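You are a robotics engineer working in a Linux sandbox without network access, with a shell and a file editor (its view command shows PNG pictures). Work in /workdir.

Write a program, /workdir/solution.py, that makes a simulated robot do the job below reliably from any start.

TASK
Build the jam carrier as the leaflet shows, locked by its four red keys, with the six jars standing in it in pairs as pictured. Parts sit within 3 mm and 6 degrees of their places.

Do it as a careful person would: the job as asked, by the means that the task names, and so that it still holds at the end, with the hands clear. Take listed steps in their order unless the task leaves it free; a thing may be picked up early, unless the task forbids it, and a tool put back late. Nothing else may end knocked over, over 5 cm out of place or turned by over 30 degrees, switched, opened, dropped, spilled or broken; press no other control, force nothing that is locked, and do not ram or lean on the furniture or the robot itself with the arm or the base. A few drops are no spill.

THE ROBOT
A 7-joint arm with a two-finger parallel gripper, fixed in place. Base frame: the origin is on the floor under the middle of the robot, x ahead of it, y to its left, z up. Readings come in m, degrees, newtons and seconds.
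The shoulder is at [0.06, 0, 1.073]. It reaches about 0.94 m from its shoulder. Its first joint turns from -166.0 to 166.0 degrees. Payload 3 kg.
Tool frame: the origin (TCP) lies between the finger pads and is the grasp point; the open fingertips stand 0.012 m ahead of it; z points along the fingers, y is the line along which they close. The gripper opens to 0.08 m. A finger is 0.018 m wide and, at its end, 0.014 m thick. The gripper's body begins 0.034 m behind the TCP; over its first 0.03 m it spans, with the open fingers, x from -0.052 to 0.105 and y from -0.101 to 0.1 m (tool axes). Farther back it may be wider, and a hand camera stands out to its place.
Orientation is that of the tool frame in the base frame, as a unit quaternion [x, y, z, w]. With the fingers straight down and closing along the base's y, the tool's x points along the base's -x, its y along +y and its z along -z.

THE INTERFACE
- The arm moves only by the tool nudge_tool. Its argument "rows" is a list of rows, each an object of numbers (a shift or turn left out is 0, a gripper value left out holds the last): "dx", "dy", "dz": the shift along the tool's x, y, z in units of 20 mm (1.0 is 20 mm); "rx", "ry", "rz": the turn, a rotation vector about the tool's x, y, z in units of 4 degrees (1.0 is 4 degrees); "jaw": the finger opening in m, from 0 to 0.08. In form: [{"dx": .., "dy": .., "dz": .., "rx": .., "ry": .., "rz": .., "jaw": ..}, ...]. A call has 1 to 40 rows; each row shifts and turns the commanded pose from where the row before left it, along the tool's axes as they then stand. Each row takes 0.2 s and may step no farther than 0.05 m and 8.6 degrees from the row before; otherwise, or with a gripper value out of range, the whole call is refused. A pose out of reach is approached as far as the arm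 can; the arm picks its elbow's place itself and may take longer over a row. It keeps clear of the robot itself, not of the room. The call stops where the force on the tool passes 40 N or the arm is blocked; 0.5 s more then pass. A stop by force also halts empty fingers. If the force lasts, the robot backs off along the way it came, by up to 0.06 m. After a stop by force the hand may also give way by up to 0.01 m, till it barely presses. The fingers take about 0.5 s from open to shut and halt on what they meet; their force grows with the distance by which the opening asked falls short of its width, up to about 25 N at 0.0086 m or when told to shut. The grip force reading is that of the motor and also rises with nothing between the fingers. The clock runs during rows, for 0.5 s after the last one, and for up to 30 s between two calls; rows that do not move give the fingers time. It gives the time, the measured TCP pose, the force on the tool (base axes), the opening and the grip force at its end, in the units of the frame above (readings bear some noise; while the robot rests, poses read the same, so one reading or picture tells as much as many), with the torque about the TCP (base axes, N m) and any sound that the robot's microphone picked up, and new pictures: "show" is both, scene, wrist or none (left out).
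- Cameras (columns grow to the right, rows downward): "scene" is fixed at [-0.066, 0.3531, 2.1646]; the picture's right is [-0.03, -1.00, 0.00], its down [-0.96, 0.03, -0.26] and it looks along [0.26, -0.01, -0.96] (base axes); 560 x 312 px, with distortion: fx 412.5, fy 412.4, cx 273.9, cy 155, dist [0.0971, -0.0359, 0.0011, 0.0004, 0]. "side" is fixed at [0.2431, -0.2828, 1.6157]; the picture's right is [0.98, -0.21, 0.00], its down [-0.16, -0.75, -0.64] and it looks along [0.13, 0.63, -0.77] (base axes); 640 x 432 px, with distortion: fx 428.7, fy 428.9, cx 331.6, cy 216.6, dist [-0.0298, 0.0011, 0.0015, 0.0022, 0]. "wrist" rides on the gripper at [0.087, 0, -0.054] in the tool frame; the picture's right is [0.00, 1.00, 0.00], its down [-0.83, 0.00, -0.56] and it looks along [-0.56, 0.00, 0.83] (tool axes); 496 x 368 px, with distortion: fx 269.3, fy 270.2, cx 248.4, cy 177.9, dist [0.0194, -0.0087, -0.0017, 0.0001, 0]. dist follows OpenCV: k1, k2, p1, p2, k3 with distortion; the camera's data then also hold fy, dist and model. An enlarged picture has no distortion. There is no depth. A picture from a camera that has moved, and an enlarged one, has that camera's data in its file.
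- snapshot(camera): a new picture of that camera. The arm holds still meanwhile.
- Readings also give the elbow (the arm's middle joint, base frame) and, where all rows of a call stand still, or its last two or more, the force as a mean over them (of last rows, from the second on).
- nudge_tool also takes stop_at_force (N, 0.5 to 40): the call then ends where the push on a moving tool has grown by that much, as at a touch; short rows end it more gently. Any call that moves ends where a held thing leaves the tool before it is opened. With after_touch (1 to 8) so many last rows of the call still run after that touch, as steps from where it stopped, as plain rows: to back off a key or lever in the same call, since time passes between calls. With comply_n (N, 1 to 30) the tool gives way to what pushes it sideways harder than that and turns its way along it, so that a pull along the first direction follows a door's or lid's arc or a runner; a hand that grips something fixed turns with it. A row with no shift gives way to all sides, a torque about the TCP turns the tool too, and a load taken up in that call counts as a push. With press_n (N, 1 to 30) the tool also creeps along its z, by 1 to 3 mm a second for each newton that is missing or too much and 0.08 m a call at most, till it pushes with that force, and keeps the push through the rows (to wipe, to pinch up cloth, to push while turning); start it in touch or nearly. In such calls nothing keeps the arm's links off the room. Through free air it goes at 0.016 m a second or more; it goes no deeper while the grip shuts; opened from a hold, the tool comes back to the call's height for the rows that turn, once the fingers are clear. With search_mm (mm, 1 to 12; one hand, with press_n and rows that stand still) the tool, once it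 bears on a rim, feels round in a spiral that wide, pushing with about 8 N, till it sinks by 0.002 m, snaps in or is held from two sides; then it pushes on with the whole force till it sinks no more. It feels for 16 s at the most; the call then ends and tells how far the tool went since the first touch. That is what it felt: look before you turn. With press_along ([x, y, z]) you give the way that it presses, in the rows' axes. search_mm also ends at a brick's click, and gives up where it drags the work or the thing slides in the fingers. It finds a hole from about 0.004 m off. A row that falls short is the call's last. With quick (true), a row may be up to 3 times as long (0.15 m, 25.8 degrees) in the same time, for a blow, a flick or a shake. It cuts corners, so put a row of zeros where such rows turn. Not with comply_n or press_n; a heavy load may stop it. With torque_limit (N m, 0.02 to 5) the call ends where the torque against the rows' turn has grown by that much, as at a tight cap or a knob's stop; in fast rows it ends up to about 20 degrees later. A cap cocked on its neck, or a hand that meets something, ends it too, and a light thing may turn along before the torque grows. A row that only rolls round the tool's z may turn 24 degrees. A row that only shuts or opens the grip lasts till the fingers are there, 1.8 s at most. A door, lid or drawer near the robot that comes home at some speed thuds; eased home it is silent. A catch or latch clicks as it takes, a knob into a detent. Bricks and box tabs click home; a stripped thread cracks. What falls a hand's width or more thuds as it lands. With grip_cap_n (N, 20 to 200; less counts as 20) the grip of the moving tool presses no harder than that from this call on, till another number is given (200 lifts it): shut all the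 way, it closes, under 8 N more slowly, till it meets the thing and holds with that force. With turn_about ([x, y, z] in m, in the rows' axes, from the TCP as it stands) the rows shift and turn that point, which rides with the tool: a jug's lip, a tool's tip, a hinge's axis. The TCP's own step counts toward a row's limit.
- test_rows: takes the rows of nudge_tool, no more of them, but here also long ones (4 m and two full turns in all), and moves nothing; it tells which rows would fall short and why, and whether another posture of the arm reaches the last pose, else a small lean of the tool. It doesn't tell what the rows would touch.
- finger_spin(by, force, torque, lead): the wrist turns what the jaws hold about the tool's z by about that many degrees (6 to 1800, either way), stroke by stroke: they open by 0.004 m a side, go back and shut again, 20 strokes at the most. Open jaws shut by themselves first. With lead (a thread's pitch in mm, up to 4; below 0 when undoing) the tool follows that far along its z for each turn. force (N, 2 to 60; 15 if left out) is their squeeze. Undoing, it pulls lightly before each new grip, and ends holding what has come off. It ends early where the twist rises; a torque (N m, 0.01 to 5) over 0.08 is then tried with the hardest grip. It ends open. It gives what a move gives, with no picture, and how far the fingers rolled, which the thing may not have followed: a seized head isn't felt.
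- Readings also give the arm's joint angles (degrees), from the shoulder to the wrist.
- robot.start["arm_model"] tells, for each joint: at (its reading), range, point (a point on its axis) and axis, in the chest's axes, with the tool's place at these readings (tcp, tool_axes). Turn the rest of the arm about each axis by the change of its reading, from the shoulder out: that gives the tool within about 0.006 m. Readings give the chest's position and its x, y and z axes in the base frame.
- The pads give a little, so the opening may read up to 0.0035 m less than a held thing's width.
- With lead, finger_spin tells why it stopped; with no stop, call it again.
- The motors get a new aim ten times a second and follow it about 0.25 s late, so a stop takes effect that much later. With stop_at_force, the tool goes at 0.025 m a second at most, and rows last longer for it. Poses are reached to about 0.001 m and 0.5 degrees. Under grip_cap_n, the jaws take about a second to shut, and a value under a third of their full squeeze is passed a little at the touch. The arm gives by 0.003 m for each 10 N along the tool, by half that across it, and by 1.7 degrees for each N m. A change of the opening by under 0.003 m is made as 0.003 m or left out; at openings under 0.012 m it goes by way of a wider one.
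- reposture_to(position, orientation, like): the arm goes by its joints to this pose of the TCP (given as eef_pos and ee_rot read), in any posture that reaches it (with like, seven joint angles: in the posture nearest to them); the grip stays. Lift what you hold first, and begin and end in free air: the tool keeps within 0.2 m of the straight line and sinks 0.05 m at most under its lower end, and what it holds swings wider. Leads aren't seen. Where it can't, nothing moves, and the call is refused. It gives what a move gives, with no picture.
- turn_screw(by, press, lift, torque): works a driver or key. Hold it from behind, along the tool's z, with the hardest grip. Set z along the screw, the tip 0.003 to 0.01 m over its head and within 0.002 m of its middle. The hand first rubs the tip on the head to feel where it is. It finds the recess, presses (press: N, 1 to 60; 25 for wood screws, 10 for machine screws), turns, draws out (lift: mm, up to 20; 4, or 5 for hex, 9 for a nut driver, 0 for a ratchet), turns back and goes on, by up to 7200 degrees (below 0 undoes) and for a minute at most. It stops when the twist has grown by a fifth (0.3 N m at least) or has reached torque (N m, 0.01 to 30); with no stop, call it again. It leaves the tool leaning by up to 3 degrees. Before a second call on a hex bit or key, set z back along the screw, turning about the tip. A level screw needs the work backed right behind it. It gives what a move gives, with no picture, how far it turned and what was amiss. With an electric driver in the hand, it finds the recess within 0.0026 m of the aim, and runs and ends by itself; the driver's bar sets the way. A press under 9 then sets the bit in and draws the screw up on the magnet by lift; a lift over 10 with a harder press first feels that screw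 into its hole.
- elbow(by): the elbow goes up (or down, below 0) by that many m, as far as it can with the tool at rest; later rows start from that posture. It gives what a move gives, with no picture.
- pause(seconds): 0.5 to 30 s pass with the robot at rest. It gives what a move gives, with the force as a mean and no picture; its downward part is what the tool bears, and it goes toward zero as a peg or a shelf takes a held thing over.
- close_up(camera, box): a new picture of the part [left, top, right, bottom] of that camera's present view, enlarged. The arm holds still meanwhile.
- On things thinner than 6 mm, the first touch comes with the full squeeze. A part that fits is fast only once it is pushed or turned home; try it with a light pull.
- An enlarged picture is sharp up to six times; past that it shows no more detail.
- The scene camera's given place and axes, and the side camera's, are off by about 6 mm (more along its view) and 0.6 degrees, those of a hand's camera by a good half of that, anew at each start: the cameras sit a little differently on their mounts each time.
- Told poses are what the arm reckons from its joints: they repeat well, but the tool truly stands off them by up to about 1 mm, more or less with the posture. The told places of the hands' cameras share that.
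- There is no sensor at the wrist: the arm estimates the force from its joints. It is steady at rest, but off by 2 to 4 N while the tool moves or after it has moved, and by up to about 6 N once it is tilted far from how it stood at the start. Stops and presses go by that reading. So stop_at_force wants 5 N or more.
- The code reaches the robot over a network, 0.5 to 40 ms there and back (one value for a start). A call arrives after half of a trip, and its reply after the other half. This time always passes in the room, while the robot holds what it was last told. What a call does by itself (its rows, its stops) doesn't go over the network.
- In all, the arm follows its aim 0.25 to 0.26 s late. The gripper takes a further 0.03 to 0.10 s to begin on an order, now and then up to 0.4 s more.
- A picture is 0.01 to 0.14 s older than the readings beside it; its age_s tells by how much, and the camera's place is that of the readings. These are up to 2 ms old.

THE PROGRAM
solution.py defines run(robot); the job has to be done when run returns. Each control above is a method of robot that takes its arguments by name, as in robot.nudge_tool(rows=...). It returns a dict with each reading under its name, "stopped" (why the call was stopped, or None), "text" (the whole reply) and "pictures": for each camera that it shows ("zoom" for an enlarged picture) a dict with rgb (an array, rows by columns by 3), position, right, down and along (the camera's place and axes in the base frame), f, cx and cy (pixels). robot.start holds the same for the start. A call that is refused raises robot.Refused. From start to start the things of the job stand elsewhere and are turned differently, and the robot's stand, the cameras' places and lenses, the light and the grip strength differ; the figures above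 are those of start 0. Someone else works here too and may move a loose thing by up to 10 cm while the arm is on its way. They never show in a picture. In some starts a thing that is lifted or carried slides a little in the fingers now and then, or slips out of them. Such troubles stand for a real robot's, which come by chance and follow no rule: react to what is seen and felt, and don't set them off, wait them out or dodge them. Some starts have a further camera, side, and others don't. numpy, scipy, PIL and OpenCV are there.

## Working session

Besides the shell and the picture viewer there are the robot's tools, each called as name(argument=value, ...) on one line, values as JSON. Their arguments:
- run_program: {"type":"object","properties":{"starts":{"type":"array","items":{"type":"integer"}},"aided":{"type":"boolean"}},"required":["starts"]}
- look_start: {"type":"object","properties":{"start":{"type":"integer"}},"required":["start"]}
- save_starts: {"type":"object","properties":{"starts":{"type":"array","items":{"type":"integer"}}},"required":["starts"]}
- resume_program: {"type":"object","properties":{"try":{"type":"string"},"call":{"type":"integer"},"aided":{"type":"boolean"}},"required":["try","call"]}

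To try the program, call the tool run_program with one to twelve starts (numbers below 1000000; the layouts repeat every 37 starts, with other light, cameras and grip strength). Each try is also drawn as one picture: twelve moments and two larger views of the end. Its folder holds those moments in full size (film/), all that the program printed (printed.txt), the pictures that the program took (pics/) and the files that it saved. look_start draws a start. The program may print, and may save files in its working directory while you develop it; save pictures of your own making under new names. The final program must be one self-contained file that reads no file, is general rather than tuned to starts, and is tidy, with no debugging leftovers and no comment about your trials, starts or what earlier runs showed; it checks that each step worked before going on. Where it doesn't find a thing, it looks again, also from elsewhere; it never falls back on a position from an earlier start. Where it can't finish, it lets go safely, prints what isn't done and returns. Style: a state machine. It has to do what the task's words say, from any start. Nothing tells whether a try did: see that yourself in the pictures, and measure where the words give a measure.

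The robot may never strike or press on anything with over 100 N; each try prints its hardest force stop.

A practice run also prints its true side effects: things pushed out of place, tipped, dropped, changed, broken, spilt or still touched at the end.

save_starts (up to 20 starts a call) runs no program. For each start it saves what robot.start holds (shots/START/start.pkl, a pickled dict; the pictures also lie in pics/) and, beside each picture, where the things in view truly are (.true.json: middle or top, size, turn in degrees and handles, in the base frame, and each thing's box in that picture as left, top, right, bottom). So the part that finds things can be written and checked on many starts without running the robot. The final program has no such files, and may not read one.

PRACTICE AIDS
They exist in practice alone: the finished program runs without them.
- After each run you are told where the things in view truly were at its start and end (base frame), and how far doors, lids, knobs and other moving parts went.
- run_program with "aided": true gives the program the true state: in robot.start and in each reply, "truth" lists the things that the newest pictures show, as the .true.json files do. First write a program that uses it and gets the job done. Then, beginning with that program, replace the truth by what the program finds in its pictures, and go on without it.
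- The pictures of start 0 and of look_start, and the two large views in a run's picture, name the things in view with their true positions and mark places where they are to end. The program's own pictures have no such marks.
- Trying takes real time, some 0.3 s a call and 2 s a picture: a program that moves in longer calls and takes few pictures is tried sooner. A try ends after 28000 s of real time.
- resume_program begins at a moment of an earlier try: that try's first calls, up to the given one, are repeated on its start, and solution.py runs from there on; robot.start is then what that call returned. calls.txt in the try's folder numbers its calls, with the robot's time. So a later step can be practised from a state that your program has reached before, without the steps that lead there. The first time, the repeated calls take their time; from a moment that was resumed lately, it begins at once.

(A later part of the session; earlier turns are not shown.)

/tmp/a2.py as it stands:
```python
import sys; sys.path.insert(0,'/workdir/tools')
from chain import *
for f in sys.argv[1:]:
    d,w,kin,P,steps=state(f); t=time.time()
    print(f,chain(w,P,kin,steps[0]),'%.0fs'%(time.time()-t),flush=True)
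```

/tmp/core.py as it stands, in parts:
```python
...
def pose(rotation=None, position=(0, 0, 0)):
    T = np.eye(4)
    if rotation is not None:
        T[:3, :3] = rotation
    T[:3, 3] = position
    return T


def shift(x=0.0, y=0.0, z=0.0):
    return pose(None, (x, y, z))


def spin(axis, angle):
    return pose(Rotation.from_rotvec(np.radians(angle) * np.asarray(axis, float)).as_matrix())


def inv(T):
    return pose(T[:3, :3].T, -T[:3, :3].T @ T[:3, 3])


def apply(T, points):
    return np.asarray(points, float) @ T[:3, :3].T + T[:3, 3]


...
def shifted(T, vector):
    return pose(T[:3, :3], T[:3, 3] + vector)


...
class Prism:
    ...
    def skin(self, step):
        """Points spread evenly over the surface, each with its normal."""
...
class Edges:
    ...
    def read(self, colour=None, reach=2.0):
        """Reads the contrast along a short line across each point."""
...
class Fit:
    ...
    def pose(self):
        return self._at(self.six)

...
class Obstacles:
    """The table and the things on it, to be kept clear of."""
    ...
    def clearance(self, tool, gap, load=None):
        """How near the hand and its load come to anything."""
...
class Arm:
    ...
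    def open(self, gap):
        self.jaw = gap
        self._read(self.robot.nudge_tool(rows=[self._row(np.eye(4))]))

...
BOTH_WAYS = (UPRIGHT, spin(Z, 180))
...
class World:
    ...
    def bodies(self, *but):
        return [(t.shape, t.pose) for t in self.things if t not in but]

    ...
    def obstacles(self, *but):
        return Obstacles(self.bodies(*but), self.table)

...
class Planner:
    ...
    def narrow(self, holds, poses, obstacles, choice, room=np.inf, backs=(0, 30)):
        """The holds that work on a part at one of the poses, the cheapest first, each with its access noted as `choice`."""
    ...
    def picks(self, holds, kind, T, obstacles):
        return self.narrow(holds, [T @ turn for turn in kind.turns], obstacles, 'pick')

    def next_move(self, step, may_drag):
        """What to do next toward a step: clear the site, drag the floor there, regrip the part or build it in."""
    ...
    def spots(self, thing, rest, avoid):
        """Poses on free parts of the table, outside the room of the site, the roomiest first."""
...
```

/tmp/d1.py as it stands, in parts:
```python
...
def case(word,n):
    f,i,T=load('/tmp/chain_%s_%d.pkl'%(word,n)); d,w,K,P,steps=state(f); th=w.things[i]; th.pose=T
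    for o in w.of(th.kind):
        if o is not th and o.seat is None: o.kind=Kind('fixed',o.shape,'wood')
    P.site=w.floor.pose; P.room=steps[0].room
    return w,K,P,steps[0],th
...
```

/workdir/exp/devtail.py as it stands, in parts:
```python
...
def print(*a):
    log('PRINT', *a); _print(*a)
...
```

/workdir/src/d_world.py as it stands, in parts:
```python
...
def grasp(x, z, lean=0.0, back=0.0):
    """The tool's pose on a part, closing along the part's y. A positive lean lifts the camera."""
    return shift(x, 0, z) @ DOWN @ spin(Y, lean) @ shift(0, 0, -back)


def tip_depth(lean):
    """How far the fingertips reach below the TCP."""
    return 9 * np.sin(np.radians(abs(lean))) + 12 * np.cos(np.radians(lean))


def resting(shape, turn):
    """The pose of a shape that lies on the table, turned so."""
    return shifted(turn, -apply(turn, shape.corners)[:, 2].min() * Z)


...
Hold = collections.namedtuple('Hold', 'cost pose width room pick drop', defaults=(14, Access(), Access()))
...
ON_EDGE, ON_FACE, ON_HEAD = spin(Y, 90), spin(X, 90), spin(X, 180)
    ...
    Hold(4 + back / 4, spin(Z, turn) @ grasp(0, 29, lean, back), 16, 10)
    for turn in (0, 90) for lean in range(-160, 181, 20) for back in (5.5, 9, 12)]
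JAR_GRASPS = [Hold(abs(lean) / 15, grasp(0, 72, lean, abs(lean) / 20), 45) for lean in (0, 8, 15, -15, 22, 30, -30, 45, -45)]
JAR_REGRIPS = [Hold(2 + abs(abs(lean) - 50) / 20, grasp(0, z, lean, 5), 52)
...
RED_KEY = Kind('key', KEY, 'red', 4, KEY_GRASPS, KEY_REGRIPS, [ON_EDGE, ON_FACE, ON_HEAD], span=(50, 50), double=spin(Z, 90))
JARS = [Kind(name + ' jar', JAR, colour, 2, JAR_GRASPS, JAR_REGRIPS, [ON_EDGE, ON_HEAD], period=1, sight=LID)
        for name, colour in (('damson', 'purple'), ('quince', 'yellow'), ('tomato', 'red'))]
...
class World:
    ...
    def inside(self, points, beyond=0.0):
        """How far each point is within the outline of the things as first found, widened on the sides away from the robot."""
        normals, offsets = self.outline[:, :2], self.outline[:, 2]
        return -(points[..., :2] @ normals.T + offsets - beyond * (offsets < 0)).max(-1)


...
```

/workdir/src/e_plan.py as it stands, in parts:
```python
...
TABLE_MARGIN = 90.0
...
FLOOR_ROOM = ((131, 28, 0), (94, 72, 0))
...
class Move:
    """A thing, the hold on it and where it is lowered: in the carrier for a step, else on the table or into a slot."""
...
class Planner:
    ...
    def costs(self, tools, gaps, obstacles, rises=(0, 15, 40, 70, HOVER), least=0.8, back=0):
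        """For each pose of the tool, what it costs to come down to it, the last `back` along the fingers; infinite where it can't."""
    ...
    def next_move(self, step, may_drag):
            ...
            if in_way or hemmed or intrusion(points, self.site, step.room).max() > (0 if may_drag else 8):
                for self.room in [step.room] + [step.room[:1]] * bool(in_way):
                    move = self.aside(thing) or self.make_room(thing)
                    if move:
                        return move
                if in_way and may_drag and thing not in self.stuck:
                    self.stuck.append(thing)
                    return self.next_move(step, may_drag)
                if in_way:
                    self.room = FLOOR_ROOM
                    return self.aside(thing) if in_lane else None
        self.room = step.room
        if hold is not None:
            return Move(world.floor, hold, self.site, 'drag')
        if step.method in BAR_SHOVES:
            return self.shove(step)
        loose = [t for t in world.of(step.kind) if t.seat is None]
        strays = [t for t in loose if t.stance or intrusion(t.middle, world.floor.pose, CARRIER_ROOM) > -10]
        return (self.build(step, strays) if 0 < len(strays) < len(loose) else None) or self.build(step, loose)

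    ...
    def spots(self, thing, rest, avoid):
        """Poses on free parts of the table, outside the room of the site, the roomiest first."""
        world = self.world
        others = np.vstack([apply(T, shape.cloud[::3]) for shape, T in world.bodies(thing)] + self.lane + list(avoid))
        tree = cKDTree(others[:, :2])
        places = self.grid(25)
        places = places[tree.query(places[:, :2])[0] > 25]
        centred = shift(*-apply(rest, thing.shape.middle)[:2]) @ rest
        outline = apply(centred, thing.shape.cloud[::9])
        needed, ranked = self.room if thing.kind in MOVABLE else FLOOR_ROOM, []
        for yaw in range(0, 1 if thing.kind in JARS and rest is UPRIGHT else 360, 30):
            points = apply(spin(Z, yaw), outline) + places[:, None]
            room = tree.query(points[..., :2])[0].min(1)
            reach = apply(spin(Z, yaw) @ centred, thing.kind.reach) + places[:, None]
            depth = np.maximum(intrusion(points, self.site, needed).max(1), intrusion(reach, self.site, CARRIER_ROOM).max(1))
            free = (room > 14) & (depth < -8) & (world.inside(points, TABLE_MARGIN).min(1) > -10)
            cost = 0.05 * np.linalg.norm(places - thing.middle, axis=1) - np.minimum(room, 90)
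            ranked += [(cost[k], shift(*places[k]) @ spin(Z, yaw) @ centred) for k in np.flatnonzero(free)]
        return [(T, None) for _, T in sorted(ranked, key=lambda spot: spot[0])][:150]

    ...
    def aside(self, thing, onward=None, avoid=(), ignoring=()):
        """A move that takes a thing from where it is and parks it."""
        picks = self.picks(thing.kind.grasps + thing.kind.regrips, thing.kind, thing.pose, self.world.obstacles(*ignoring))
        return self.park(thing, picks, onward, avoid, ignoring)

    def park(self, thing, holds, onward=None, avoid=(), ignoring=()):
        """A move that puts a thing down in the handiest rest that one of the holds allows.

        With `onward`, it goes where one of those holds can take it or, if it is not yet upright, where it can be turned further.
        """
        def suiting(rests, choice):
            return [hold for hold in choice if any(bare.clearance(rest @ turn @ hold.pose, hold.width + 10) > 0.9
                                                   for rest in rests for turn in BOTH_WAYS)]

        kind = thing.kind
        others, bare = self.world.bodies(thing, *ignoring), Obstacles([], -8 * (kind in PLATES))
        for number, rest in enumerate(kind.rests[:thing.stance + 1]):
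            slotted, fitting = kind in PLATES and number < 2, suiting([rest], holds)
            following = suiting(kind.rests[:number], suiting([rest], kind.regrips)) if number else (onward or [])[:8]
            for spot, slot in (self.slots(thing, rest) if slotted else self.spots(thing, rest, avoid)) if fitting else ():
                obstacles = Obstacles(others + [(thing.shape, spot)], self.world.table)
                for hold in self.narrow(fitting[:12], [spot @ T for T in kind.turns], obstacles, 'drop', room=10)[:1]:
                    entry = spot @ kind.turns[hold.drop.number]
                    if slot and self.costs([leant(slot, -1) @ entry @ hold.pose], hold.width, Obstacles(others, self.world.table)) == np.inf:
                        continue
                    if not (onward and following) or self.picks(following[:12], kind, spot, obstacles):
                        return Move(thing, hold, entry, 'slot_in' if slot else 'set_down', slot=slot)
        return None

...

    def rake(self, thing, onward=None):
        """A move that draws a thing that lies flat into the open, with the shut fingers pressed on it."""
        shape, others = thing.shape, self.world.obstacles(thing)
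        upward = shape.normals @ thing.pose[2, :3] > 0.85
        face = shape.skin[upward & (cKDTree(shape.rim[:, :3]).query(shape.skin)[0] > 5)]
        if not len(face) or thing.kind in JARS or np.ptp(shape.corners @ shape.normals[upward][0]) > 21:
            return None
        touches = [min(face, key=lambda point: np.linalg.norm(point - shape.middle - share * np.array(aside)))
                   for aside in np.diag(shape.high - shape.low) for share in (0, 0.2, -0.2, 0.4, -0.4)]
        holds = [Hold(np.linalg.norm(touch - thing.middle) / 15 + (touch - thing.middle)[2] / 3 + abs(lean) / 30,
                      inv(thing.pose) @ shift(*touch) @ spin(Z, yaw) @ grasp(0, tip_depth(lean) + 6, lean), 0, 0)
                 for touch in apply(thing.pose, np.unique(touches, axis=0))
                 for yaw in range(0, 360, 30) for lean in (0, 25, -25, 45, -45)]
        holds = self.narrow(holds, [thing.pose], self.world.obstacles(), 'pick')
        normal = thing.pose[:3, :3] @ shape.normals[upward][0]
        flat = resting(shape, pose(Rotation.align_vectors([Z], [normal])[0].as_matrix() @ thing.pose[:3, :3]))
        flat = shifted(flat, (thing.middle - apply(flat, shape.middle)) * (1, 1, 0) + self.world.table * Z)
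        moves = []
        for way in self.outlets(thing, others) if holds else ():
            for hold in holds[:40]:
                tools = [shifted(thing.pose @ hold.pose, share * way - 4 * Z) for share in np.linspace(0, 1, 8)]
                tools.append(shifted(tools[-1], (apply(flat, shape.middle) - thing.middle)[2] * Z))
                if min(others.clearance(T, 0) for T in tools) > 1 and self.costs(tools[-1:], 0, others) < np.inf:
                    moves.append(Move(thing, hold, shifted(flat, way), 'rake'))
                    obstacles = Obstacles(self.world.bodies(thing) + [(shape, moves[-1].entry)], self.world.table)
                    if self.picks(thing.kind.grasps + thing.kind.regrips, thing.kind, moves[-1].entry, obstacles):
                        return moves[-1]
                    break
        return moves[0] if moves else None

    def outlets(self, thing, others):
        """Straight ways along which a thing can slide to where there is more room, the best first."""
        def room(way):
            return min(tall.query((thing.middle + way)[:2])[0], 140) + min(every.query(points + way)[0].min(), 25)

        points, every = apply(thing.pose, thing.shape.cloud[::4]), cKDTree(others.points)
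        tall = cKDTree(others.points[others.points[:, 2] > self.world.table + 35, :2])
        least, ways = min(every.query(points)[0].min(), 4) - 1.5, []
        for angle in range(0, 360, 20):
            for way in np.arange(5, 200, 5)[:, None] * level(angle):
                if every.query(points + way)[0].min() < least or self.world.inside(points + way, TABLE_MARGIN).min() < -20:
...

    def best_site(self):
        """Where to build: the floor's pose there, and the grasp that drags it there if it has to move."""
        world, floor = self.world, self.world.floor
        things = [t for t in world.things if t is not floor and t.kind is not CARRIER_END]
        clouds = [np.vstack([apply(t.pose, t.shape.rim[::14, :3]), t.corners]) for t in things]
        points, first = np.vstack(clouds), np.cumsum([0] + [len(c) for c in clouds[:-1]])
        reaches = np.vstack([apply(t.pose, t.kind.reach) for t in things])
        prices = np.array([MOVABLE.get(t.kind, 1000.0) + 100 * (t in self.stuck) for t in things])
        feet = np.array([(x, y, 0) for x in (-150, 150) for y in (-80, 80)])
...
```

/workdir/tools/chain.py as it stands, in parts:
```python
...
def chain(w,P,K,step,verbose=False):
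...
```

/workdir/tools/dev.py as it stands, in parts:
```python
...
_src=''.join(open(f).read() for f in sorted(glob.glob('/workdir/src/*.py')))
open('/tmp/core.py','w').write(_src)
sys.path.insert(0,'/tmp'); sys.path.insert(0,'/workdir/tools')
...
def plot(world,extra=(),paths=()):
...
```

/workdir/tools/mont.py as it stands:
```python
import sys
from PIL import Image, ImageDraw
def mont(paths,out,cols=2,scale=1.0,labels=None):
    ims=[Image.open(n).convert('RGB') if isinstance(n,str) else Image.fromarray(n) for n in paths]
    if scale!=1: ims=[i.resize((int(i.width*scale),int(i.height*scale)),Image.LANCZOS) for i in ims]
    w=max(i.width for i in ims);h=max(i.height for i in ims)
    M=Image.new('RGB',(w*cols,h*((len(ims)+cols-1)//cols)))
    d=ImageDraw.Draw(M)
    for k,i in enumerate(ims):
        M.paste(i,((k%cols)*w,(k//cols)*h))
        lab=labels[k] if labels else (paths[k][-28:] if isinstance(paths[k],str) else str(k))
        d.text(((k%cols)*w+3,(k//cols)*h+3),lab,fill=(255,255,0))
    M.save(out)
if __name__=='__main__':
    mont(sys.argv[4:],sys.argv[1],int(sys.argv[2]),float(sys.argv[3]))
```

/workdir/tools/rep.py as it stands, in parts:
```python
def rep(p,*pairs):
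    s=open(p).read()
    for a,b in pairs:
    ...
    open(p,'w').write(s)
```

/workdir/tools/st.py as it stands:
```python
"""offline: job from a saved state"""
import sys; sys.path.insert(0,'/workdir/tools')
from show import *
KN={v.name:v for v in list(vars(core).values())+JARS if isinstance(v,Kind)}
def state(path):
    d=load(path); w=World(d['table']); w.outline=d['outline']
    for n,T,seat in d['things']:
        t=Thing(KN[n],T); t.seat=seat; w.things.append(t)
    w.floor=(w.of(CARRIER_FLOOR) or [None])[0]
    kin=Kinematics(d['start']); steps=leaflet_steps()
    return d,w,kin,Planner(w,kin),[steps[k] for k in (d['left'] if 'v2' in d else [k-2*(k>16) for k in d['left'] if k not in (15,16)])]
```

```bash
cd /workdir && cat > /tmp/a4.py <<'E'
import sys; sys.path.insert(0,'/tmp')
from d1 import *
np.set_printoptions(precision=1,suppress=True,linewidth=160)
ims=[]
for word,n in (('key',1),('key',2),('key',14),('key',3),('key',10),('jar',29)):
    w,K,P,step,th=case(word,n)
    print(word,n,step.method,'in carrier',apply(inv(w.floor.pose),th.middle),'axis',(inv(w.floor.pose)@th.pose)[:3,2],'stance',th.stance,'picks',len(P.picks(th.kind.grasps+th.kind.regrips,th.kind,th.pose,w.obstacles())),
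      'arrivals',len(P.narrow(th.kind.grasps,[w.floor.pose@e for _,e in step.goals],w.obstacles(th),'drop',room=4,backs=(0,))))
    print('    near',[(t.kind.name,round(np.linalg.norm(apply(t.pose,t.shape.cloud)-th.middle,axis=1).min())) for t in w.things if t is not th and np.linalg.norm(apply(t.pose,t.shape.cloud)-th.middle,axis=1).min()<90])
    if n in (3,10):
        for k in range(4):
            m=P.next_move(step,False); print('   ',m.method,m.thing.kind.name,m.thing is th,apply(inv(w.floor.pose),m.thing.middle),m.thing.stance,'->',apply(inv(w.floor.pose)@m.entry,m.thing.shape.middle)); m.thing.pose=m.entry
    ims.append(plot(w,[(th.shape,th.pose)]))
mont(ims,'/workdir/pics/m.png',3)
E
OMP_NUM_THREADS=1 python /tmp/a4.py
```

```text
key 1 drop_key in carrier [47.5 18.3 32. ] axis [-0.1 -1.  -0. ] stance 2 picks 0 arrivals 3
    near [('floor', 8), ('end', 42)]
key 2 pin_bar in carrier [-126.1  -41.8   18.1] axis [ 0. -0. -1.] stance 3 picks 0 arrivals 5
    near [('floor', 18), ('side', 23), ('long divider', 54), ('end', 26), ('damson jar', 40), ('damson jar', 73), ('key', 36)]
key 14 pin_bar in carrier [ 7.9 82.  18.2] axis [ 0. -0. -1.] stance 3 picks 0 arrivals 5
    near [('floor', 14), ('side', 15), ('long divider', 80), ('short divider', 43), ('short divider', 31), ('end', 82), ('damson jar', 60), ('quince jar', 89), ('quince jar', 25), ('tomato jar', 47)]
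key 3 drop_key in carrier [-110.2  116.    19.3] axis [-0.  0. -1.] stance 3 picks 0 arrivals 3
    near [('floor', 52), ('end', 39), ('damson jar', 41), ('tomato jar', 86), ('fixed', 48)]
    set_down damson jar False [-71.  171.   37.7] 0 -> [-276.3  275.7   37.6]
    set_down key True [-110.2  116.    19.3] 3 -> [179.7  83.2  19.1]
    set_down key True [179.7  83.2  19.1] 3 -> [179.7  83.2  19.1]
    set_down key True [179.7  83.2  19.1] 3 -> [179.7  83.2  19.1]
key 10 drop_key in carrier [-66.3  95.   19. ] axis [ 0.  0. -1.] stance 3 picks 0 arrivals 3
    near [('floor', 27), ('end', 29), ('damson jar', 49)]
    set_down damson jar False [-75.4 169.7  37.4] 0 -> [-281.6  272.6   36.9]
    set_down key True [-66.3  95.   19. ] 3 -> [199.2  93.9  19.5]
    set_down key True [199.2  93.9  19.5] 3 -> [199.2  93.9  19.5]
    set_down key True [199.2  93.9  19.5] 3 -> [199.2  93.9  19.5]
jar 29 stand_jar in carrier [147.7 271.6  25.4] axis [ 0.3 -1.  -0. ] stance 1 picks 0 arrivals 5
    near [('leaflet', 35)]
```

View /workdir/pics/m.png

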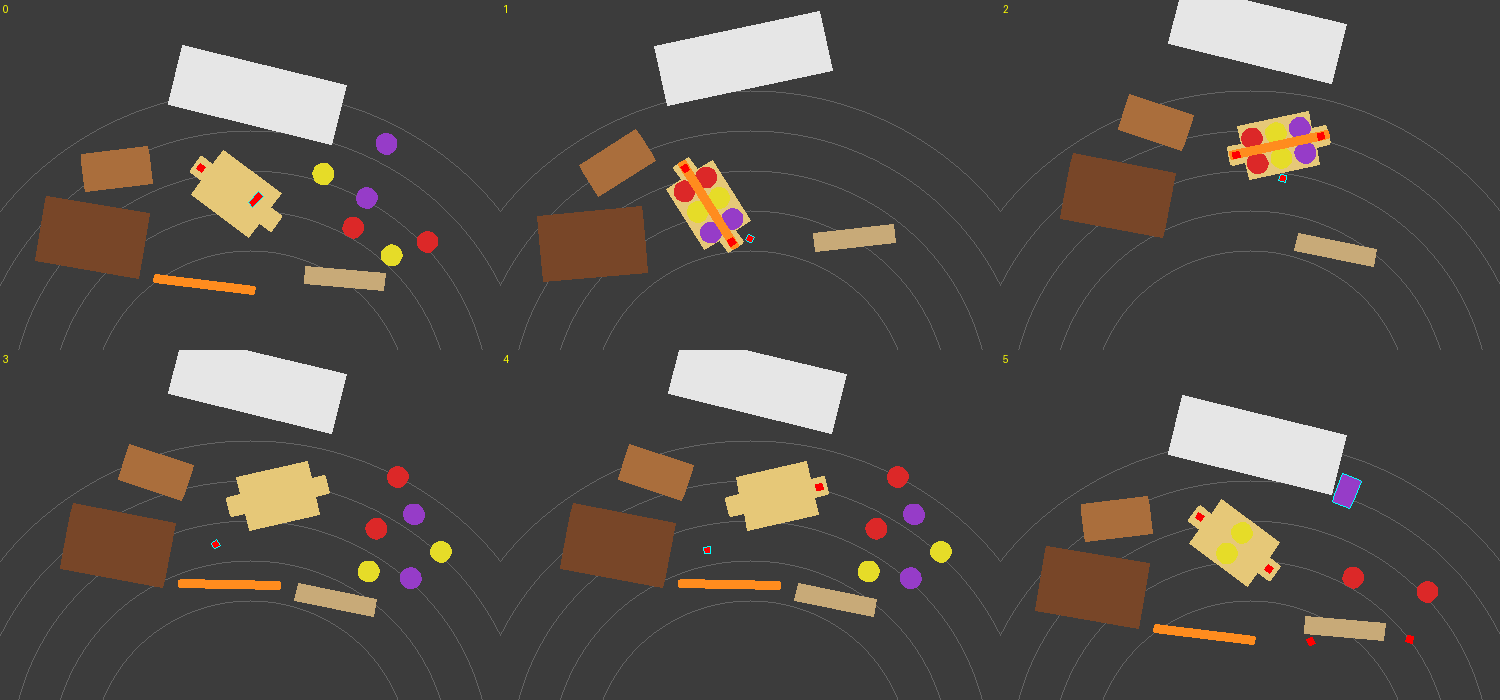

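```bash
cd /workdir && cat > /tmp/a5.py <<'E'
import sys; sys.path.insert(0,'/tmp')
from d1 import *
np.set_printoptions(precision=1,suppress=True,linewidth=160)
w,K,P,step,th=case('key',3)
for k in range(2):
    m=P.next_move(step,False); m.thing.pose=m.entry
kind=th.kind
picks=P.picks(kind.grasps+kind.regrips,kind,th.pose,w.obstacles())
lean=lambda h: round(np.degrees(np.arccos(np.clip(-h.pose[2,2],-1,1))))
print('picks',[(lean(h),round(h.cost,1)) for h in picks])
bare=Obstacles([],0)
def suiting(rests, choice): return [hold for hold in choice if any(bare.clearance(rest @ turn @ hold.pose, hold.width + 10) > 0.9 for rest in rests for turn in BOTH_WAYS)]
for number,rest in enumerate(kind.rests):
    fitting=suiting([rest],picks); following=suiting(kind.rests[:number], suiting([rest], kind.regrips))
    sp=P.spots(th,rest,())
    print(number,'fitting',[lean(h) for h in fitting],'following',[lean(h) for h in following],'spots',len(sp),len({tuple(apply(T,th.shape.middle).round()) for T,_ in sp}))
print(np.array(sorted({tuple(apply(inv(w.floor.pose)@T,th.shape.middle).round()) for T,_ in sp})))
E
OMP_NUM_THREADS=1 python /tmp/a5.py; grep -n "^KEY\b\|^KEY =" -A3 src/a_geometry.py
```

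```text
picks [(180, np.float64(7.4)), (160, np.float64(8.1)), (160, np.float64(8.1)), (180, np.float64(8.1)), (180, np.float64(9.2)), (160, np.float64(9.2)), (160, np.float64(9.2)), (118, np.float64(10.7))]
0 fitting [] following [] spots 150 18
1 fitting [] following [40, 60, 60] spots 150 22
2 fitting [118] following [41, 38, 42, 60, 40, 60, 60] spots 150 23
3 fitting [180, 160, 160, 180, 180, 160, 160, 118] following [118, 143] spots 150 18
[[-81. 193.  19.]
 [-71. 170.  19.]
 [-48. 179.  19.]
 [-39. 156.  19.]
 [-16. 166.  19.]
 [  7. 175.  19.]
 [ 17. 152.  19.]
 [128. 143.  19.]
 [161. 130.  19.]
 [170. 106.  19.]
 [180.  83.  19.]
 [193. 116.  19.]
 [203.  93.  19.]
 [212.  69.  19.]
 [222.  46.  19.]
 [226. 102.  19.]
 [235.  79.  19.]
 [249. 111.  19.]]
263:KEY = Shape(Prism('yzx', (-8, 8), mirrored([(4, 0), (4, 20), (8, 20), (8, 38)])), step=4.0, bevel=2.0)
264-JAR = Shape(drum(26, 0, 55), drum(22.5, 61, 74))
265-LID = Shape(drum(22.5, 61, 73.4))
266-
```

```bash
cd /workdir && cat >> /tmp/a5.py <<'E'
rest=kind.rests[2]; fitting=suiting([rest],picks); following=suiting(kind.rests[:2], suiting([rest], kind.regrips))
others=w.bodies(th); a=b=0
print([bare.clearance(rest@t@fitting[0].pose,26) for t in BOTH_WAYS], [[round(bare.clearance(rest@t@f.pose,26),1) for t in BOTH_WAYS] for f in following])
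for spot,_ in P.spots(th,rest,())[:60]:
    ob=Obstacles(others+[(th.shape,spot)],w.table)
    n=P.narrow(fitting,[spot@T for T in kind.turns],ob,'drop',room=10); p=P.picks(following,kind,spot,ob); a+=bool(n); b+=bool(p)
print(a,b)
print([[round(Obstacles([(th.shape,rest)],0).clearance(rest@t@f.pose,30),1) for t in BOTH_WAYS] for f in following+fitting])
E
OMP_NUM_THREADS=1 python /tmp/a5.py | tail -3
```

```text
[np.float64(-234.53364261150756), np.float64(2.6793848206198447)] [[np.float64(-191.4), np.float64(1.3)], [np.float64(-185.2), np.float64(3.5)], [np.float64(-196.5), np.float64(3.8)], [np.float64(3.1), np.float64(-232.3)], [np.float64(-188.5), np.float64(1.1)], [np.float64(0.9), np.float64(-230.1)], [np.float64(3.5), np.float64(-232.7)]]
4 6
[[np.float64(-191.4), np.float64(1.3)], [np.float64(-185.2), np.float64(3.5)], [np.float64(-196.5), np.float64(3.8)], [np.float64(3.1), np.float64(-232.3)], [np.float64(-188.5), np.float64(1.1)], [np.float64(0.9), np.float64(-230.1)], [np.float64(3.5), np.float64(-232.7)], [np.float64(-234.5), np.float64(2.7)]]
```

```bash
cd /workdir && python - <<'E'
import re
s=open('src/e_plan.py').read()
a=s.index('    def rake(self, thing, onward=None):'); b=s.index('    def best_site(self):')
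s=s[:a]+'''    def rake(self, thing, onward=None):
        """A move that draws a thing into the open, with the shut fingers pressed on it; it must be low or lie flat."""
        world, kind, shape = self.world, thing.kind, thing.shape
        upward = shape.normals @ thing.pose[2, :3] > 0.85
        normal = shape.normals[upward.argmax()]
        if kind in JARS or not upward.any() or np.ptp(shape.corners @ normal) > (40 if kind is RED_KEY and thing.stance else 21):
            return None
        inward = cKDTree(shape.rim[:, :3]).query(shape.skin)[0] * upward
        face = shape.skin[inward > min(inward.max() - 1, 5)]
        touches = [face[np.linalg.norm(face - shape.middle - share * size, axis=1).argmin()]
                   for size in np.diag(shape.high - shape.low) for share in (0, 0.2, -0.2, 0.4, -0.4)]
        holds = [Hold(np.linalg.norm(touch - thing.middle) / 15 + (touch - thing.middle)[2] / 3 + abs(lean) / 30,
                      inv(thing.pose) @ shift(*touch) @ spin(Z, yaw) @ grasp(0, tip_depth(lean) + 6, lean), 0, 0)
                 for touch in apply(thing.pose, np.unique(touches, axis=0))
                 for yaw in range(0, 360, 30) for lean in (0, 25, -25, 45, -45)]
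        holds = self.narrow(holds, [thing.pose], world.obstacles(), 'pick')[:40]
        flat = resting(shape, pose(Rotation.align_vectors([Z], [thing.pose[:3, :3] @ normal])[0].as_matrix() @ thing.pose[:3, :3]))
        flat = shifted(flat, (thing.middle - apply(flat, shape.middle)) * (1, 1, 0) + world.table * Z)
        others, moves = world.obstacles(thing), []

        def passes(hold, way):
            tools = [shifted(thing.pose @ hold.pose, share * way - 4 * Z) for share in np.linspace(0, 1, 8)]
            low = shifted(tools[-1], (world.table + 19 - tools[-1][2, 3]) * Z)
            return min(others.clearance(T, 0) for T in tools) > 1 and self.costs([low], 0, others) < np.inf

        for way in self.outlets(thing, others) if holds else ():
            for hold in itertools.islice((hold for hold in holds if passes(hold, way)), 1):
                moves.append(Move(thing, hold, shifted(flat, way), 'rake'))
                obstacles = Obstacles(world.bodies(thing) + [(shape, moves[-1].entry)], world.table)
                if self.picks(kind.grasps + kind.regrips, kind, moves[-1].entry, obstacles):
                    return moves[-1]
        return moves[0] if moves else None

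    def outlets(self, thing, others):
        """Straight ways along which a thing can slide to where there is more room, the best first."""
        def room(way):
            return min(tall.query((thing.middle + way)[:2])[0], 140) + min(every.query(points + way)[0].min(), 25)

        def rubbing(way):
            return (every.query(points + way, distance_upper_bound=2.5)[0] < np.inf).sum()

        points, every = apply(thing.pose, thing.shape.cloud[::2]) + 3.5 * Z, cKDTree(others.points)
        tall = cKDTree(others.points[others.points[:, 2] > self.world.table + 35, :2])
        most, ways = 1.3 * rubbing(0 * Z) + 2, []
        for direction in map(level, range(0, 360, 20)):
            for far in range(5, 200, 5):
                if rubbing(far * direction) > most or self.world.inside(points + far * direction, TABLE_MARGIN).min() < -20:
                    break
                if far % 25 == 0:
                    ways.append((room(far * direction) - 0.15 * far, far * direction))
        return [way for gain, way in sorted(ways, key=lambda option: -option[0])[:20] if gain > room(0 * Z) + 5]

'''+s[b:]
open('src/e_plan.py','w').write(s)
import sys; sys.path.insert(0,'tools')
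from rep import rep
rep('src/e_plan.py',
('''                if in_way:
                    self.room = FLOOR_ROOM
                    return self.aside(thing) if in_lane else None
''','''                self.room = FLOOR_ROOM
                move = self.aside(thing) if in_lane else in_way and self.rake(thing)
                if move or in_lane:
                    return move
'''),
('''            following = suiting(kind.rests[:number], suiting([rest], kind.regrips)) if number else (onward or [])[:8]
''','''            following = suiting(kind.rests[:number], suiting([rest], kind.regrips))[:12] if number else (onward or [])[:8]
            if onward and number == thing.stance and self.picks(following, kind, thing.pose, self.world.obstacles(*ignoring)):
                break
'''),
("self.picks(following[:12], kind, spot, obstacles)","self.picks(following, kind, spot, obstacles)"),
("key=lambda spot: spot[0])][:150]","key=lambda spot: spot[0])][:300]"))
rep('src/d_world.py',
('''    for turn in (0, 90) for lean in range(-160, 181, 20) for back in (5.5, 9, 12)]
''','''    for turn in (0, 90) for lean in range(-160, 181, 20) for back in (5.5, 9, 12)] + [
    Hold(6 + abs(lean) / 30, shift(0, 0, 19) @ spin(Z, turn) @ inv(ON_FACE) @ way @ grasp(0, tip_depth(lean) - 6, lean), 38)
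    for turn in (0, 90) for way in BOTH_WAYS for lean in (0, 25, -25, 45, -45)]
'''))
E
cat > /tmp/a6.py <<'E'
import sys; sys.path.insert(0,'/tmp')
from d1 import *
for a in sys.argv[1:]:
    word,n=a.split(':'); w,K,P,step,th=case(word,int(n)); t=time.time(); print(a,chain(w,P,K,step),'%.0fs'%(time.time()-t),flush=True)
E
export OMP_NUM_THREADS=1; (timeout 560 python /tmp/a6.py key:3 key:10 > /tmp/o1 2>&1 &) ; timeout 500 python /tmp/a6.py key:1 key:2 key:14; timeout 200 python /tmp/a2.py runs/025_start6/state_0423.pkl runs/025_start9/state_0143.pkl runs/025_start5/state_0711.pkl; cat /tmp/o1
```

```text
runs/025_start6/state_0423.pkl (True, ' [rake short w0 25>25] [slot_in short w36 20>70 s11] [cross_divider short w4 44b>50]') 27s
runs/025_start9/state_0143.pkl (True, ' [rake end w0 25>43] [set_down end w14 0>90b] [slide_on end w10 0>0]') 8s
runs/025_start5/state_0711.pkl (True, ' [rake short w0 0>0] [slot_in short w36 20>70 s9] [cross_divider short w4 44b>50]') 21sTraceback (most recent call last):
  File "/tmp/a6.py", line 2, in <module>
    from d1 import *
  File "/tmp/d1.py", line 2, in <module>
    from chain import *
  File "/workdir/tools/chain.py", line 3, in <module>
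    from st import *
  File "/workdir/tools/st.py", line 3, in <module>
    from show import *
  File "/workdir/tools/show.py", line 3, in <module>
    from dev import *
  File "/workdir/tools/dev.py", line 24, in <module>
    _a=np.radians(34.22); NOM=pose(np.array([[0,1,0],[-np.cos(_a),0,-np.sin(_a)],[-np.sin(_a),0,np.cos(_a)]]).T,(86.7,0,-53.8))
                              ^^^^
NameError: name 'pose' is not defined
```

```bash
cd /workdir && sed -i "s#^open('/tmp/core.py','w').write(_src)#import os as _os; _t='/tmp/core_%d.tmp'%_os.getpid(); open(_t,'w').write(_src); _os.replace(_t,'/tmp/core.py')#" tools/dev.py; export OMP_NUM_THREADS=1; timeout 500 python /tmp/a6.py key:1 key:2 key:14; cat /tmp/o1
```

```text
key:1 (True, ' [set_down key w38 25>25] [set_down key w38 0>0] [set_down key w16 30>60] [drop_key key w16 38>38]') 10s
key:2 (True, ' [rake key w0 45b>45] [set_down key w16 62>28] [set_down key w16 52>38] [pin_bar key w16 0>0]') 14s
key:14 (True, ' [rake key w0 25>25] [set_down key w16 37>53] [set_down key w16 48>42] [pin_bar key w16 0>0]') 13s
key:3 (True, ' [set_down damson w45 0>0] [set_down key w16 37>53] [set_down key w16 48>42] [drop_key key w16 42>42]') 62s
key:10 (True, ' [set_down damson w45 0>0] [set_down key w16 40>40] [set_down key w16 37>53] [set_down key w16 48>42] [drop_key key w16 42>42]') 34s
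```

```bash
cd /workdir && export OMP_NUM_THREADS=1; (timeout 1500 python tools/chain.py key 40 2 > /tmp/o1 2>&1 &) ; awk '/== hang_side/{p=1} /call 470/{p=0} p' runs/025_start2/log.txt | grep -nE "hang_side|expect|TROUBLE|move (go|push)|fit|INJECT|FOUND|== (put_away|slot_in|grip)" | cut -c1-175 | awk -F: '{print}' | sed -n 1,140p
```

```text
1:== hang_side side call 357 t 488.1 cpu 99 mb 392 q [-56. 22. 6. 115. -4. 42. -110.]
2:fit see_held SIDE [112] six [-0. -0. 0. -0. -0.2 0.] sup 0.88 n 162
3:fit see_carrier group [112] six [0.2 0.4 0.8 0.1 0.1 -0.2] sup 0.77 n 310
4:fit see_held SIDE [113] six [-0. -0. -0.1 0. -0.1 0.] sup 0.88 n 161
5:fit see_carrier group [113] six [0.2 -0.2 1.2 -0. 0.1 0.] sup 0.85 n 244
6:fit see_held SIDE [114] six [0. 0.1 0.2 0. 0.1 -0.1] sup 0.86 n 161
7:fit see_carrier group [114] six [0.1 0.2 1.1 -0. 0. 0.] sup 0.85 n 229
8:move go True err [-0.4 -0. 0.5] ang 0.20 F [0.3 0.4 1.6] gap 8.1 part-seat [-0.5 -0. 24.4 -0.1 0.2 0.1]
9:move go True err [0.3 -1. 0.7] ang 0.25 F [-0.4 0.8 1.] gap 8.1 part-seat [0.1 -0.9 19.1 0.1 0.2 0.1]
10:move push True err [0.3 -0.9 0.8] ang 0.16 F [-1. -0.5 1.3] gap 8.1 part-seat [0.2 -1. 0.7 -0.1 0.1 0.1]
11:fit see_held SIDE [115] six [-0. -0. -0. -0.1 -0.1 0.1] sup 0.81 n 130
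12:fit see_carrier group [115] six [-0. -0.7 1.2 -0.1 0.1 -0.] sup 0.89 n 159
13:expect 1.0 of 4.0 [0.3 -0.3 0.9 0. -0. 0.]
16:fit see_carrier group [117, 118, 116] six [-0.2 -0.2 0.4 -0. -0.1 0.1] sup 0.86 n 305
17:fit measure SIDE [117, 118, 116] six [0. -0.1 0.6 -0. -0.1 -0.1] sup 0.82 n 370
21:fit sight SIDE [120] six [2.9 -0.4 -0.5 0.1 0.1 -0.1] sup 0.92 n 93
22:fit sight SIDE [120] six [0.2 -0.5 0.2 0.1 -0.1 -0.2] sup 0.80 n 95
23:fit sight SIDE [120, 121] six [-0.2 0.2 0.7 0.1 0.3 0.1] sup 0.88 n 203
24:fit sight SIDE [120, 121] six [-0.4 0.2 0.7 0. 0.2 0.] sup 0.75 n 209
25:== grip side call 381 t 516.6 cpu 101 mb 392 q [-22. 33. 10. 115. -9. 34. -46.]
31:fit see_held SIDE [122] six [0.1 0. -0.3 -0.1 -0.1 0.1] sup 0.93 n 154
33:== hang_side side call 388 t 528.1 cpu 102 mb 392 q [-23. 41. -23. 88. 18. 56. 66.]
34:fit see_held SIDE [123] six [-0. 0. 0. 0. -0.2 -0.] sup 0.88 n 160
35:fit see_carrier group [123] six [-0. 0.3 0.6 -0.1 0. -0.1] sup 0.74 n 319
36:fit see_held SIDE [124] six [-0.9 0. 0.1 0. 0.1 -0.] sup 0.84 n 170
37:fit see_carrier group [124] six [-0. 0.5 0.5 0. -0. -0.] sup 0.83 n 243
38:fit see_held SIDE [125] six [0.1 -0.1 -0.3 0. -0.3 0.1] sup 0.81 n 163
39:fit see_carrier group [125] six [0.3 0. 0.7 0. -0. -0.1] sup 0.85 n 212
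40:move go True err [-0.6 0.3 -0.2] ang 0.35 F [-0.5 -0.6 1.] gap 8.1 part-seat [-0.7 0.5 23.9 0.3 0.1 -0.1]
41:move go True err [0.4 -0.8 3.5] ang 0.31 F [-0.8 4.1 5.6] gap 8.1 part-seat [0.2 -0.7 22.2 0.1 0.3 -0.1]
43:move push False err [0.4 -0.8 22.] ang 0.35 F [-0.7 1.6 3.5] gap 8.1 part-seat [0.3 -0.5 22.1 0.3 0.1 -0.1]
44:fit see_held SIDE [126] six [0.5 -0. -0. 0. -0.1 0.] sup 0.84 n 155
45:fit see_carrier group [126] six [0.1 -0.4 1.1 0.1 -0.1 0.] sup 0.84 n 194
46:expect 22.4 of 4.0 [0.6 -0. 21.8 0.2 0.3 -0.1]
47:TROUBLE the side does not go in call 397 pic 126
50:fit see_carrier group [127, 128] six [-0.3 0.4 1.5 -0.1 0. 0.] sup 0.59 n 804
52:fit see_held SIDE [129] six [-0.3 0.1 0. -0. 0.2 -0.1] sup 0.83 n 163
54:== hang_side side call 407 t 553.0 cpu 104 mb 392 q [-20. 41. -26. 88. 21. 56. 64.]
55:fit see_held SIDE [130] six [0.1 0.1 0.1 0. 0. -0.] sup 0.89 n 155
56:fit see_carrier group [130] six [-0.2 -0.1 0.9 -0.1 0.2 -0.1] sup 0.71 n 322
57:fit see_held SIDE [131] six [0.3 -0. 0.2 0. 0.1 -0.] sup 0.89 n 159
58:fit see_carrier group [131] six [0.3 -0.2 0.9 -0. 0.1 0.] sup 0.85 n 237
59:fit see_held SIDE [132] six [-0.1 -0.1 -0.4 0. -0.4 0.1] sup 0.85 n 154
60:fit see_carrier group [132] six [0.1 0.4 0.5 0. 0.1 -0.] sup 0.84 n 215
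61:move go True err [0.7 0. -0.3] ang 0.30 F [-2.3 0.7 2.] gap 8.1 part-seat [0.6 0.1 23.8 -0.1 0.2 -0.2]
62:move go True err [0.7 -0.9 3.7] ang 0.22 F [-0.2 0.1 8.7] gap 8.1 part-seat [0.7 -1. 22.2 -0.2 -0. -0.1]
64:move push False err [-0. -0.9 22.3] ang 0.15 F [0.3 -0.4 3.] gap 8.1 part-seat [0. -1. 22.3 -0.1 -0.1 -0.1]
65:fit see_held SIDE [133] six [0.6 -0. -0.1 0. -0.3 0.] sup 0.88 n 148
66:fit see_carrier group [133] six [-0.3 -0.5 1. 0.2 -0.4 -0.1] sup 0.67 n 187
67:expect 23.6 of 4.0 [1.2 -0.3 22.2 -0.3 0.7 0.1]
68:TROUBLE the side does not go in call 416 pic 133
71:fit see_carrier group [134, 135] six [0.2 -0.2 0.9 -0.1 -0.2 0.2] sup 0.61 n 798
73:fit see_held SIDE [136] six [-0.3 0. 0.2 -0. 0.2 -0.] sup 0.87 n 159
75:== hang_side side call 428 t 578.5 cpu 106 mb 392 q [-34. 38. -9. 88. 8. 54. 71.]
76:fit see_held SIDE [137] six [-0. 0.1 0.2 -0. 0.1 -0.1] sup 0.90 n 154
77:fit see_carrier group [137] six [0.1 -0.3 1.2 -0.1 -0.2 -0.2] sup 0.69 n 320
78:fit see_held SIDE [138] six [-0.2 -0. -0.1 0. -0.1 0.] sup 0.84 n 168
79:fit see_carrier group [138] six [0.1 0.2 1. 0.1 -0.2 0.] sup 0.81 n 242
80:fit see_held SIDE [139] six [0.5 -0.1 -0.5 0. -0.4 0.1] sup 0.84 n 154
81:fit see_carrier group [139] six [0.3 -0. 1.2 0.1 -0. 0.] sup 0.82 n 216
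82:move go True err [0.6 0.1 0.] ang 0.36 F [-0.3 -0.4 2.1] gap 8.1 part-seat [0.5 0.1 24.1 -0.1 0.1 -0.3]
83:move go True err [-0.5 -1.1 3.4] ang 0.53 F [-1.4 -0.5 6.3] gap 8.1 part-seat [-0.5 -1.1 21.9 -0.4 0. -0.4]
85:move push False err [-0.2 -0.7 21.9] ang 0.36 F [-0.5 -0.6 1.5] gap 8.1 part-seat [-0.1 -0.7 21.9 -0.2 -0.1 -0.3]
86:fit see_held SIDE [140] six [0.1 -0. 0.1 -0. -0.4 0.] sup 0.87 n 151
87:fit see_carrier group [140] six [0.5 -0.7 1.3 0.1 -0. -0.3] sup 0.50 n 190
88:expect 22.4 of 4.0 [-0.6 -0. 21.9 -0.2 0.3 -0.]
89:TROUBLE the side does not go in call 437 pic 140
92:== put_away side call 439 t 592.8 cpu 107 mb 392 q [-33. 37. -10. 88. 9. 56. 71.]
94:== slot_in side call 441 t 599.1 cpu 108 mb 392 q [-32. 32. 20. 115. -19. 38. -39.]
95:fit see_held SIDE [141] six [0. 0. -0. 0. 0.3 -0.] sup 0.96 n 153
96:fit sight SIDE_RACK [141] six [-0. -0.5 0.9 0.2 0. 0.2] sup 0.68 n 369
97:fit see_held SIDE [142] six [-0.6 -0. -0. -0. -0. 0.] sup 0.87 n 168
98:fit sight SIDE_RACK [141, 142] six [0.3 0.1 0.1 -0. 0.1 -0.2] sup 0.65 n 763
99:move go True err [0.1 0.8 0.2] ang 0.22 F [1.2 -0.4 2.3] gap 8.1
100:move go True err [-0.5 0.9 -1.] ang 0.21 F [0.4 1.7 0.7] gap 8.1
101:move push True err [-1.1 0.5 0.1] ang 0.16 F [-2.5 0.5 5.] gap 8.1
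102:fit see_held SIDE [143] six [0. 0. 0.1 -0. 0. 0.] sup 0.79 n 103
103:expect 1.3 of 6.0 [-1.2 0.5 -0. -0. 0.1 0.1]
104:move go True err [-0. -0. -0.5] ang 0.00 F [-2.5 -0.3 4.5] gap 8.1
107:fit sight SIDE [144] six [-0. 0.3 0.1 -0. 0. 0.1] sup 0.85 n 180
110:fit sight SIDE [146] six [-4.5 0.1 -0.5 0. -0. -0.1] sup 0.91 n 94
111:fit sight SIDE [146] six [-1.7 0.1 -0.9 0.1 0.2 -0.] sup 0.87 n 162
112:fit sight SIDE [146, 147] six [-0.1 -0.1 -0. -0. -0. 0.] sup 0.92 n 330
113:fit sight SIDE [146, 147] six [-0.2 -0.1 0.1 0. 0. 0.] sup 0.83 n 355
114:== grip side call 461 t 626.6 cpu 109 mb 392 q [-34. 34. 20. 116. -19. 33. -40.]
120:fit see_held SIDE [148] six [0.4 0. -0.4 -0.1 0.2 0.1] sup 0.96 n 156
122:== hang_side side call 468 t 638.2 cpu 110 mb 392 q [-31. 39. -12. 88. 10. 54. 72.]
123:fit see_held SIDE [149] six [-0. 0. 0.2 0. -0.1 -0.] sup 0.91 n 160
124:fit see_carrier group [149] six [-0.6 -0.3 1.3 -0.1 -0.4 -0.2] sup 0.67 n 315
125:fit see_held SIDE [150] six [0. -0. 0.2 0. 0.1 0.] sup 0.90 n 155
126:fit see_carrier group [150] six [-1.9 0.2 0.9 0. 0.1 0.3] sup 0.70 n 242
127:fit see_held SIDE [151] six [0. -0.1 -0.3 0. -0.1 0.1] sup 0.87 n 154
128:fit see_carrier group [151] six [1.7 -0. 1.2 0. -0. -0.1] sup 0.84 n 207
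129:move go True err [-0.2 -0.3 0.1] ang 0.31 F [-1. 0.2 3.9] gap 8.1 part-seat [-0.3 -0.4 24.2 -0.2 0.2 -0.1]
130:move go True err [-0.2 -0.2 -0.4] ang 0.28 F [-0.7 -0. 0.1] gap 8.1 part-seat [-0. -0.1 18. 0.1 -0.2 -0.1]
131:move push True err [0. -0.3 -0.] ang 0.26 F [-0.7 -0.5 5.6] gap 8.1 part-seat [-0.1 -0.2 0.1 0.2 0.1 -0.1]
132:fit see_held SIDE [152] six [-0.2 0. 0.3 -0.1 0.2 0.] sup 0.83 n 146
133:fit see_carrier group [152] six [0.5 -0.2 1. 0.1 -0. -0.1] sup 0.85 n 172
134:expect 0.6 of 4.0 [-0.5 0. -0.2 0.1 -0.1 -0.]
137:fit see_carrier group [154, 155, 153] six [-0.2 -0.1 0.6 0.1 0.1 -0.1] sup 0.69 n 492
138:fit measure SIDE [154, 155, 153] six [0. -0.1 1.2 0.3 0.3 0.1] sup 0.73 n 355
142:fit sight LONG [157] six [0.2 1.3 0.4 -0.2 -0.1 0.2] sup 0.92 n 168
143:fit sight LONG [157] six [2.6 1.3 -0.1 -0.2 -0. 0.2] sup 0.92 n 163
144:fit sight LONG [157, 158] six [-0.4 -0. 0.5 0.4 -0.1 -0.1] sup 0.87 n 355
145:fit sight LONG [157, 158] six [1.2 -0. 0.3 0.4 -0.1 -0.1] sup 0.87 n 336
146:== grip long divider call 492 t 665.3 cpu 112 mb 392 q [-22. 31. 17. 120. -16. 31. -32.]
152:fit see_held LONG [159] six [-0.4 -0. -0. -0. -0. 0.1] sup 0.94 n 156
155:INJECT long divider lowest 59 in carrier [112.9 191.9 79.2] gap 0.0
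156:TROUBLE let go on purpose call 501 pic 159
160:fit measure LONG [160, 161, 162] six [-0.9 -1.3 -2.4 0.4 1.5 -0.7] sup 0.13 n 108
161:fit measure LONG [160, 161, 162] six [-0.5 7.8 1.9 -2.9 2.4 0.8] sup 0.31 n 87
162:fit measure LONG [160, 161, 162] six [-0.7 7.6 -12.7 -3. 1.9 0.5] sup 0.32 n 89
163:FOUND long divider [160, 161, 162] (array([421.7, -228.3, 760.7]), 'up', array([0., 0., 1.]))
164:FOUND long divider [163, 164] (array([422.7, -227.9, 758.4]), 'up', array([0., 0., 1.]))
165:fit see_carrier group [165, 166] six [0.1 -0.4 1.3 -0.1 0. 0.] sup 0.79 n 922
168:fit sight LONG [168] six [2.3 -0.8 1. 0.1 -0.1 0.] sup 0.86 n 181
169:fit sight LONG [168] six [5.4 -0.8 0.8 0.1 0. 0.] sup 0.87 n 174
170:fit sight LONG [168, 169] six [-0.3 -0.1 0.4 -0.3 -0.1 -0.2] sup 0.85 n 357
171:fit sight LONG [168, 169] six [1.8 -0.1 0.9 -0.3 -0. -0.2] sup 0.86 n 341
172:== grip long divider call 531 t 715.2 cpu 116 mb 392 q [-37. 17. 2. 146. -2. 17. 38.]
178:fit see_held LONG [170] six [1.5 0.1 -1.1 0. -0.7 0.1] sup 0.87 n 159
181:fit see_held LONG [171] six [-0. -0. 0.2 -0. 0. 0.] sup 0.85 n 155
182:fit see_carrier group [171] six [-1.5 -0. 1.2 -0.3 0.1 0.] sup 0.70 n 303
183:fit see_held LONG [172] six [-0.1 -0. 0.1 -0. -0.2 -0.] sup 0.93 n 158
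184:fit see_carrier group [172] six [1.1 0.1 1.2 -0.1 -0. 0.] sup 0.84 n 168
185:move go True err [0.6 -0.4 -0.2] ang 0.37 F [-2.8 1.1 1.6] gap 4.1 part-seat [0.5 -0.4 6.7 -0.2 0.1 0.3]
186:move go True err [0.3 -1.1 0.3] ang 0.42 F [-0. -0.8 1.2] gap 4.1 part-seat [0.3 -1. 1.7 0.3 0.1 -0.3]
187:move push True err [0.5 -1.1 0.9] ang 0.49 F [-0.1 0.6 4.3] gap 4.1 part-seat [0.4 -1. 0.8 0.4 0.2 -0.3]
188:fit see_held LONG [173] six [-0.1 0. 0.5 -0. 0.3 -0.] sup 0.95 n 159
189:fit see_carrier group [173] six [0.6 -0.6 1.4 -0. 0. -0.2] sup 0.92 n 75
190:expect 0.9 of 4.0 [-0.1 -0.4 0.3 0.2 -0.2 -0.1]
193:fit see_carrier group [175, 176, 174] six [-0.2 0. 1.5 0.1 0. 0.] sup 0.81 n 561
194:fit measure LONG [175, 176, 174] six [-0.7 -0.2 0.7 -0.1 0.2 0.] sup 0.86 n 221
198:fit sight SHORT [178] six [-0.5 1.3 0.4 0.4 -0. -0.2] sup 0.92 n 156
199:fit sight SHORT [178] six [-0.5 1.3 0.3 0.4 -0. -0.2] sup 0.90 n 159
200:fit sight SHORT [178, 179] six [0. 0. 0.1 -0. -0.1 0.2] sup 0.90 n 333
201:fit sight SHORT [178, 179] six [0.1 0.1 0.1 -0. -0. 0.2] sup 0.87 n 336
202:== grip short divider call 560 t 748.0 cpu 118 mb 392 q [-13. 36. 18. 108. -32. 74. -16.]
208:fit see_held SHORT [180] six [0. -0. -0.7 -0.2 0.1 -0.1] sup 0.82 n 140
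211:INJECT short divider lowest 100 in carrier [29.2 61. 116.9] gap 0.0
```

```bash
cd /workdir && cat tools/show.py | head -50; python tools/show.py runs/025_start2 120 121 126 146 c2
```

```text
"""show.py RUNDIR n1 n2 ... : pictures with the last fits drawn (cyan) ; suffix r = raw"""
import sys; sys.path.insert(0,'/workdir/tools')
from dev import *
def getpic(d,n):
    r=load(f'{d}/p{n:03d}.pkl'); p=Picture(dict(rgb=r['rgb'],f=r['f'][0],fy=r['f'][1],cx=r['c'][0],cy=r['c'][1]),r['tool'],inv(r['tool'])@r['camera'],fingers(r['tool'],r['gap']),r['grey'])
    p.rgb=r['rgb'].astype(np.float32); p.truth=r.get('truth'); p.gap=r['gap']; return p
def getfits(d):
    out=[]; f=open(f'{d}/fits.pkl','rb')
    while True:
        try: x=pickle.load(f)
        except EOFError: return out
        x['shape']=getattr(core,x['shape']) if isinstance(x['shape'],str) else Group([(getattr(core,n),T) for n,T in x['shape']])
        x['others']=[(getattr(core,n),T) for n,T in x['others']]; out.append(x)
if __name__=='__main__':
    ims=[];labs=[]; cols=3; sc=1
    for a in sys.argv[1:]:
        if a.startswith('runs'): d=a; F=getfits(d) if os.path.exists(d+'/fits.pkl') else []; continue
        if a.startswith('c'): cols=int(a[1:]); continue
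        if a.startswith('x'): sc=float(a[1:]); continue
        n=int(a.rstrip('r')); p=getpic(d,n); im=cv2.resize(p.rgb.astype(np.uint8),None,fx=sc,fy=sc,interpolation=cv2.INTER_CUBIC)
        for x in F if not a.endswith('r') else ():
            if n in x['pics'] and (n==x['pics'][-1] or x['who'] in('measure','see_carrier','check')):
                e=Edges(p,x['shape'],x['pose'],x['others'],spacing=5.0)
                for q in e.pixels: cv2.circle(im,tuple(((q+0.5)*sc*16-8).astype(int)),11,(0,255,255) if x['who']=='see_carrier' else (255,0,255) if x['colour']!='red' else (255,255,0),-1,cv2.LINE_AA,4)
        ims.append(im[::-1,::-1].copy()); labs.append(f'{d[5:]} {n}')
    mont(ims,'/workdir/pics/m.png',min(cols,len(ims)),labels=labs)
```

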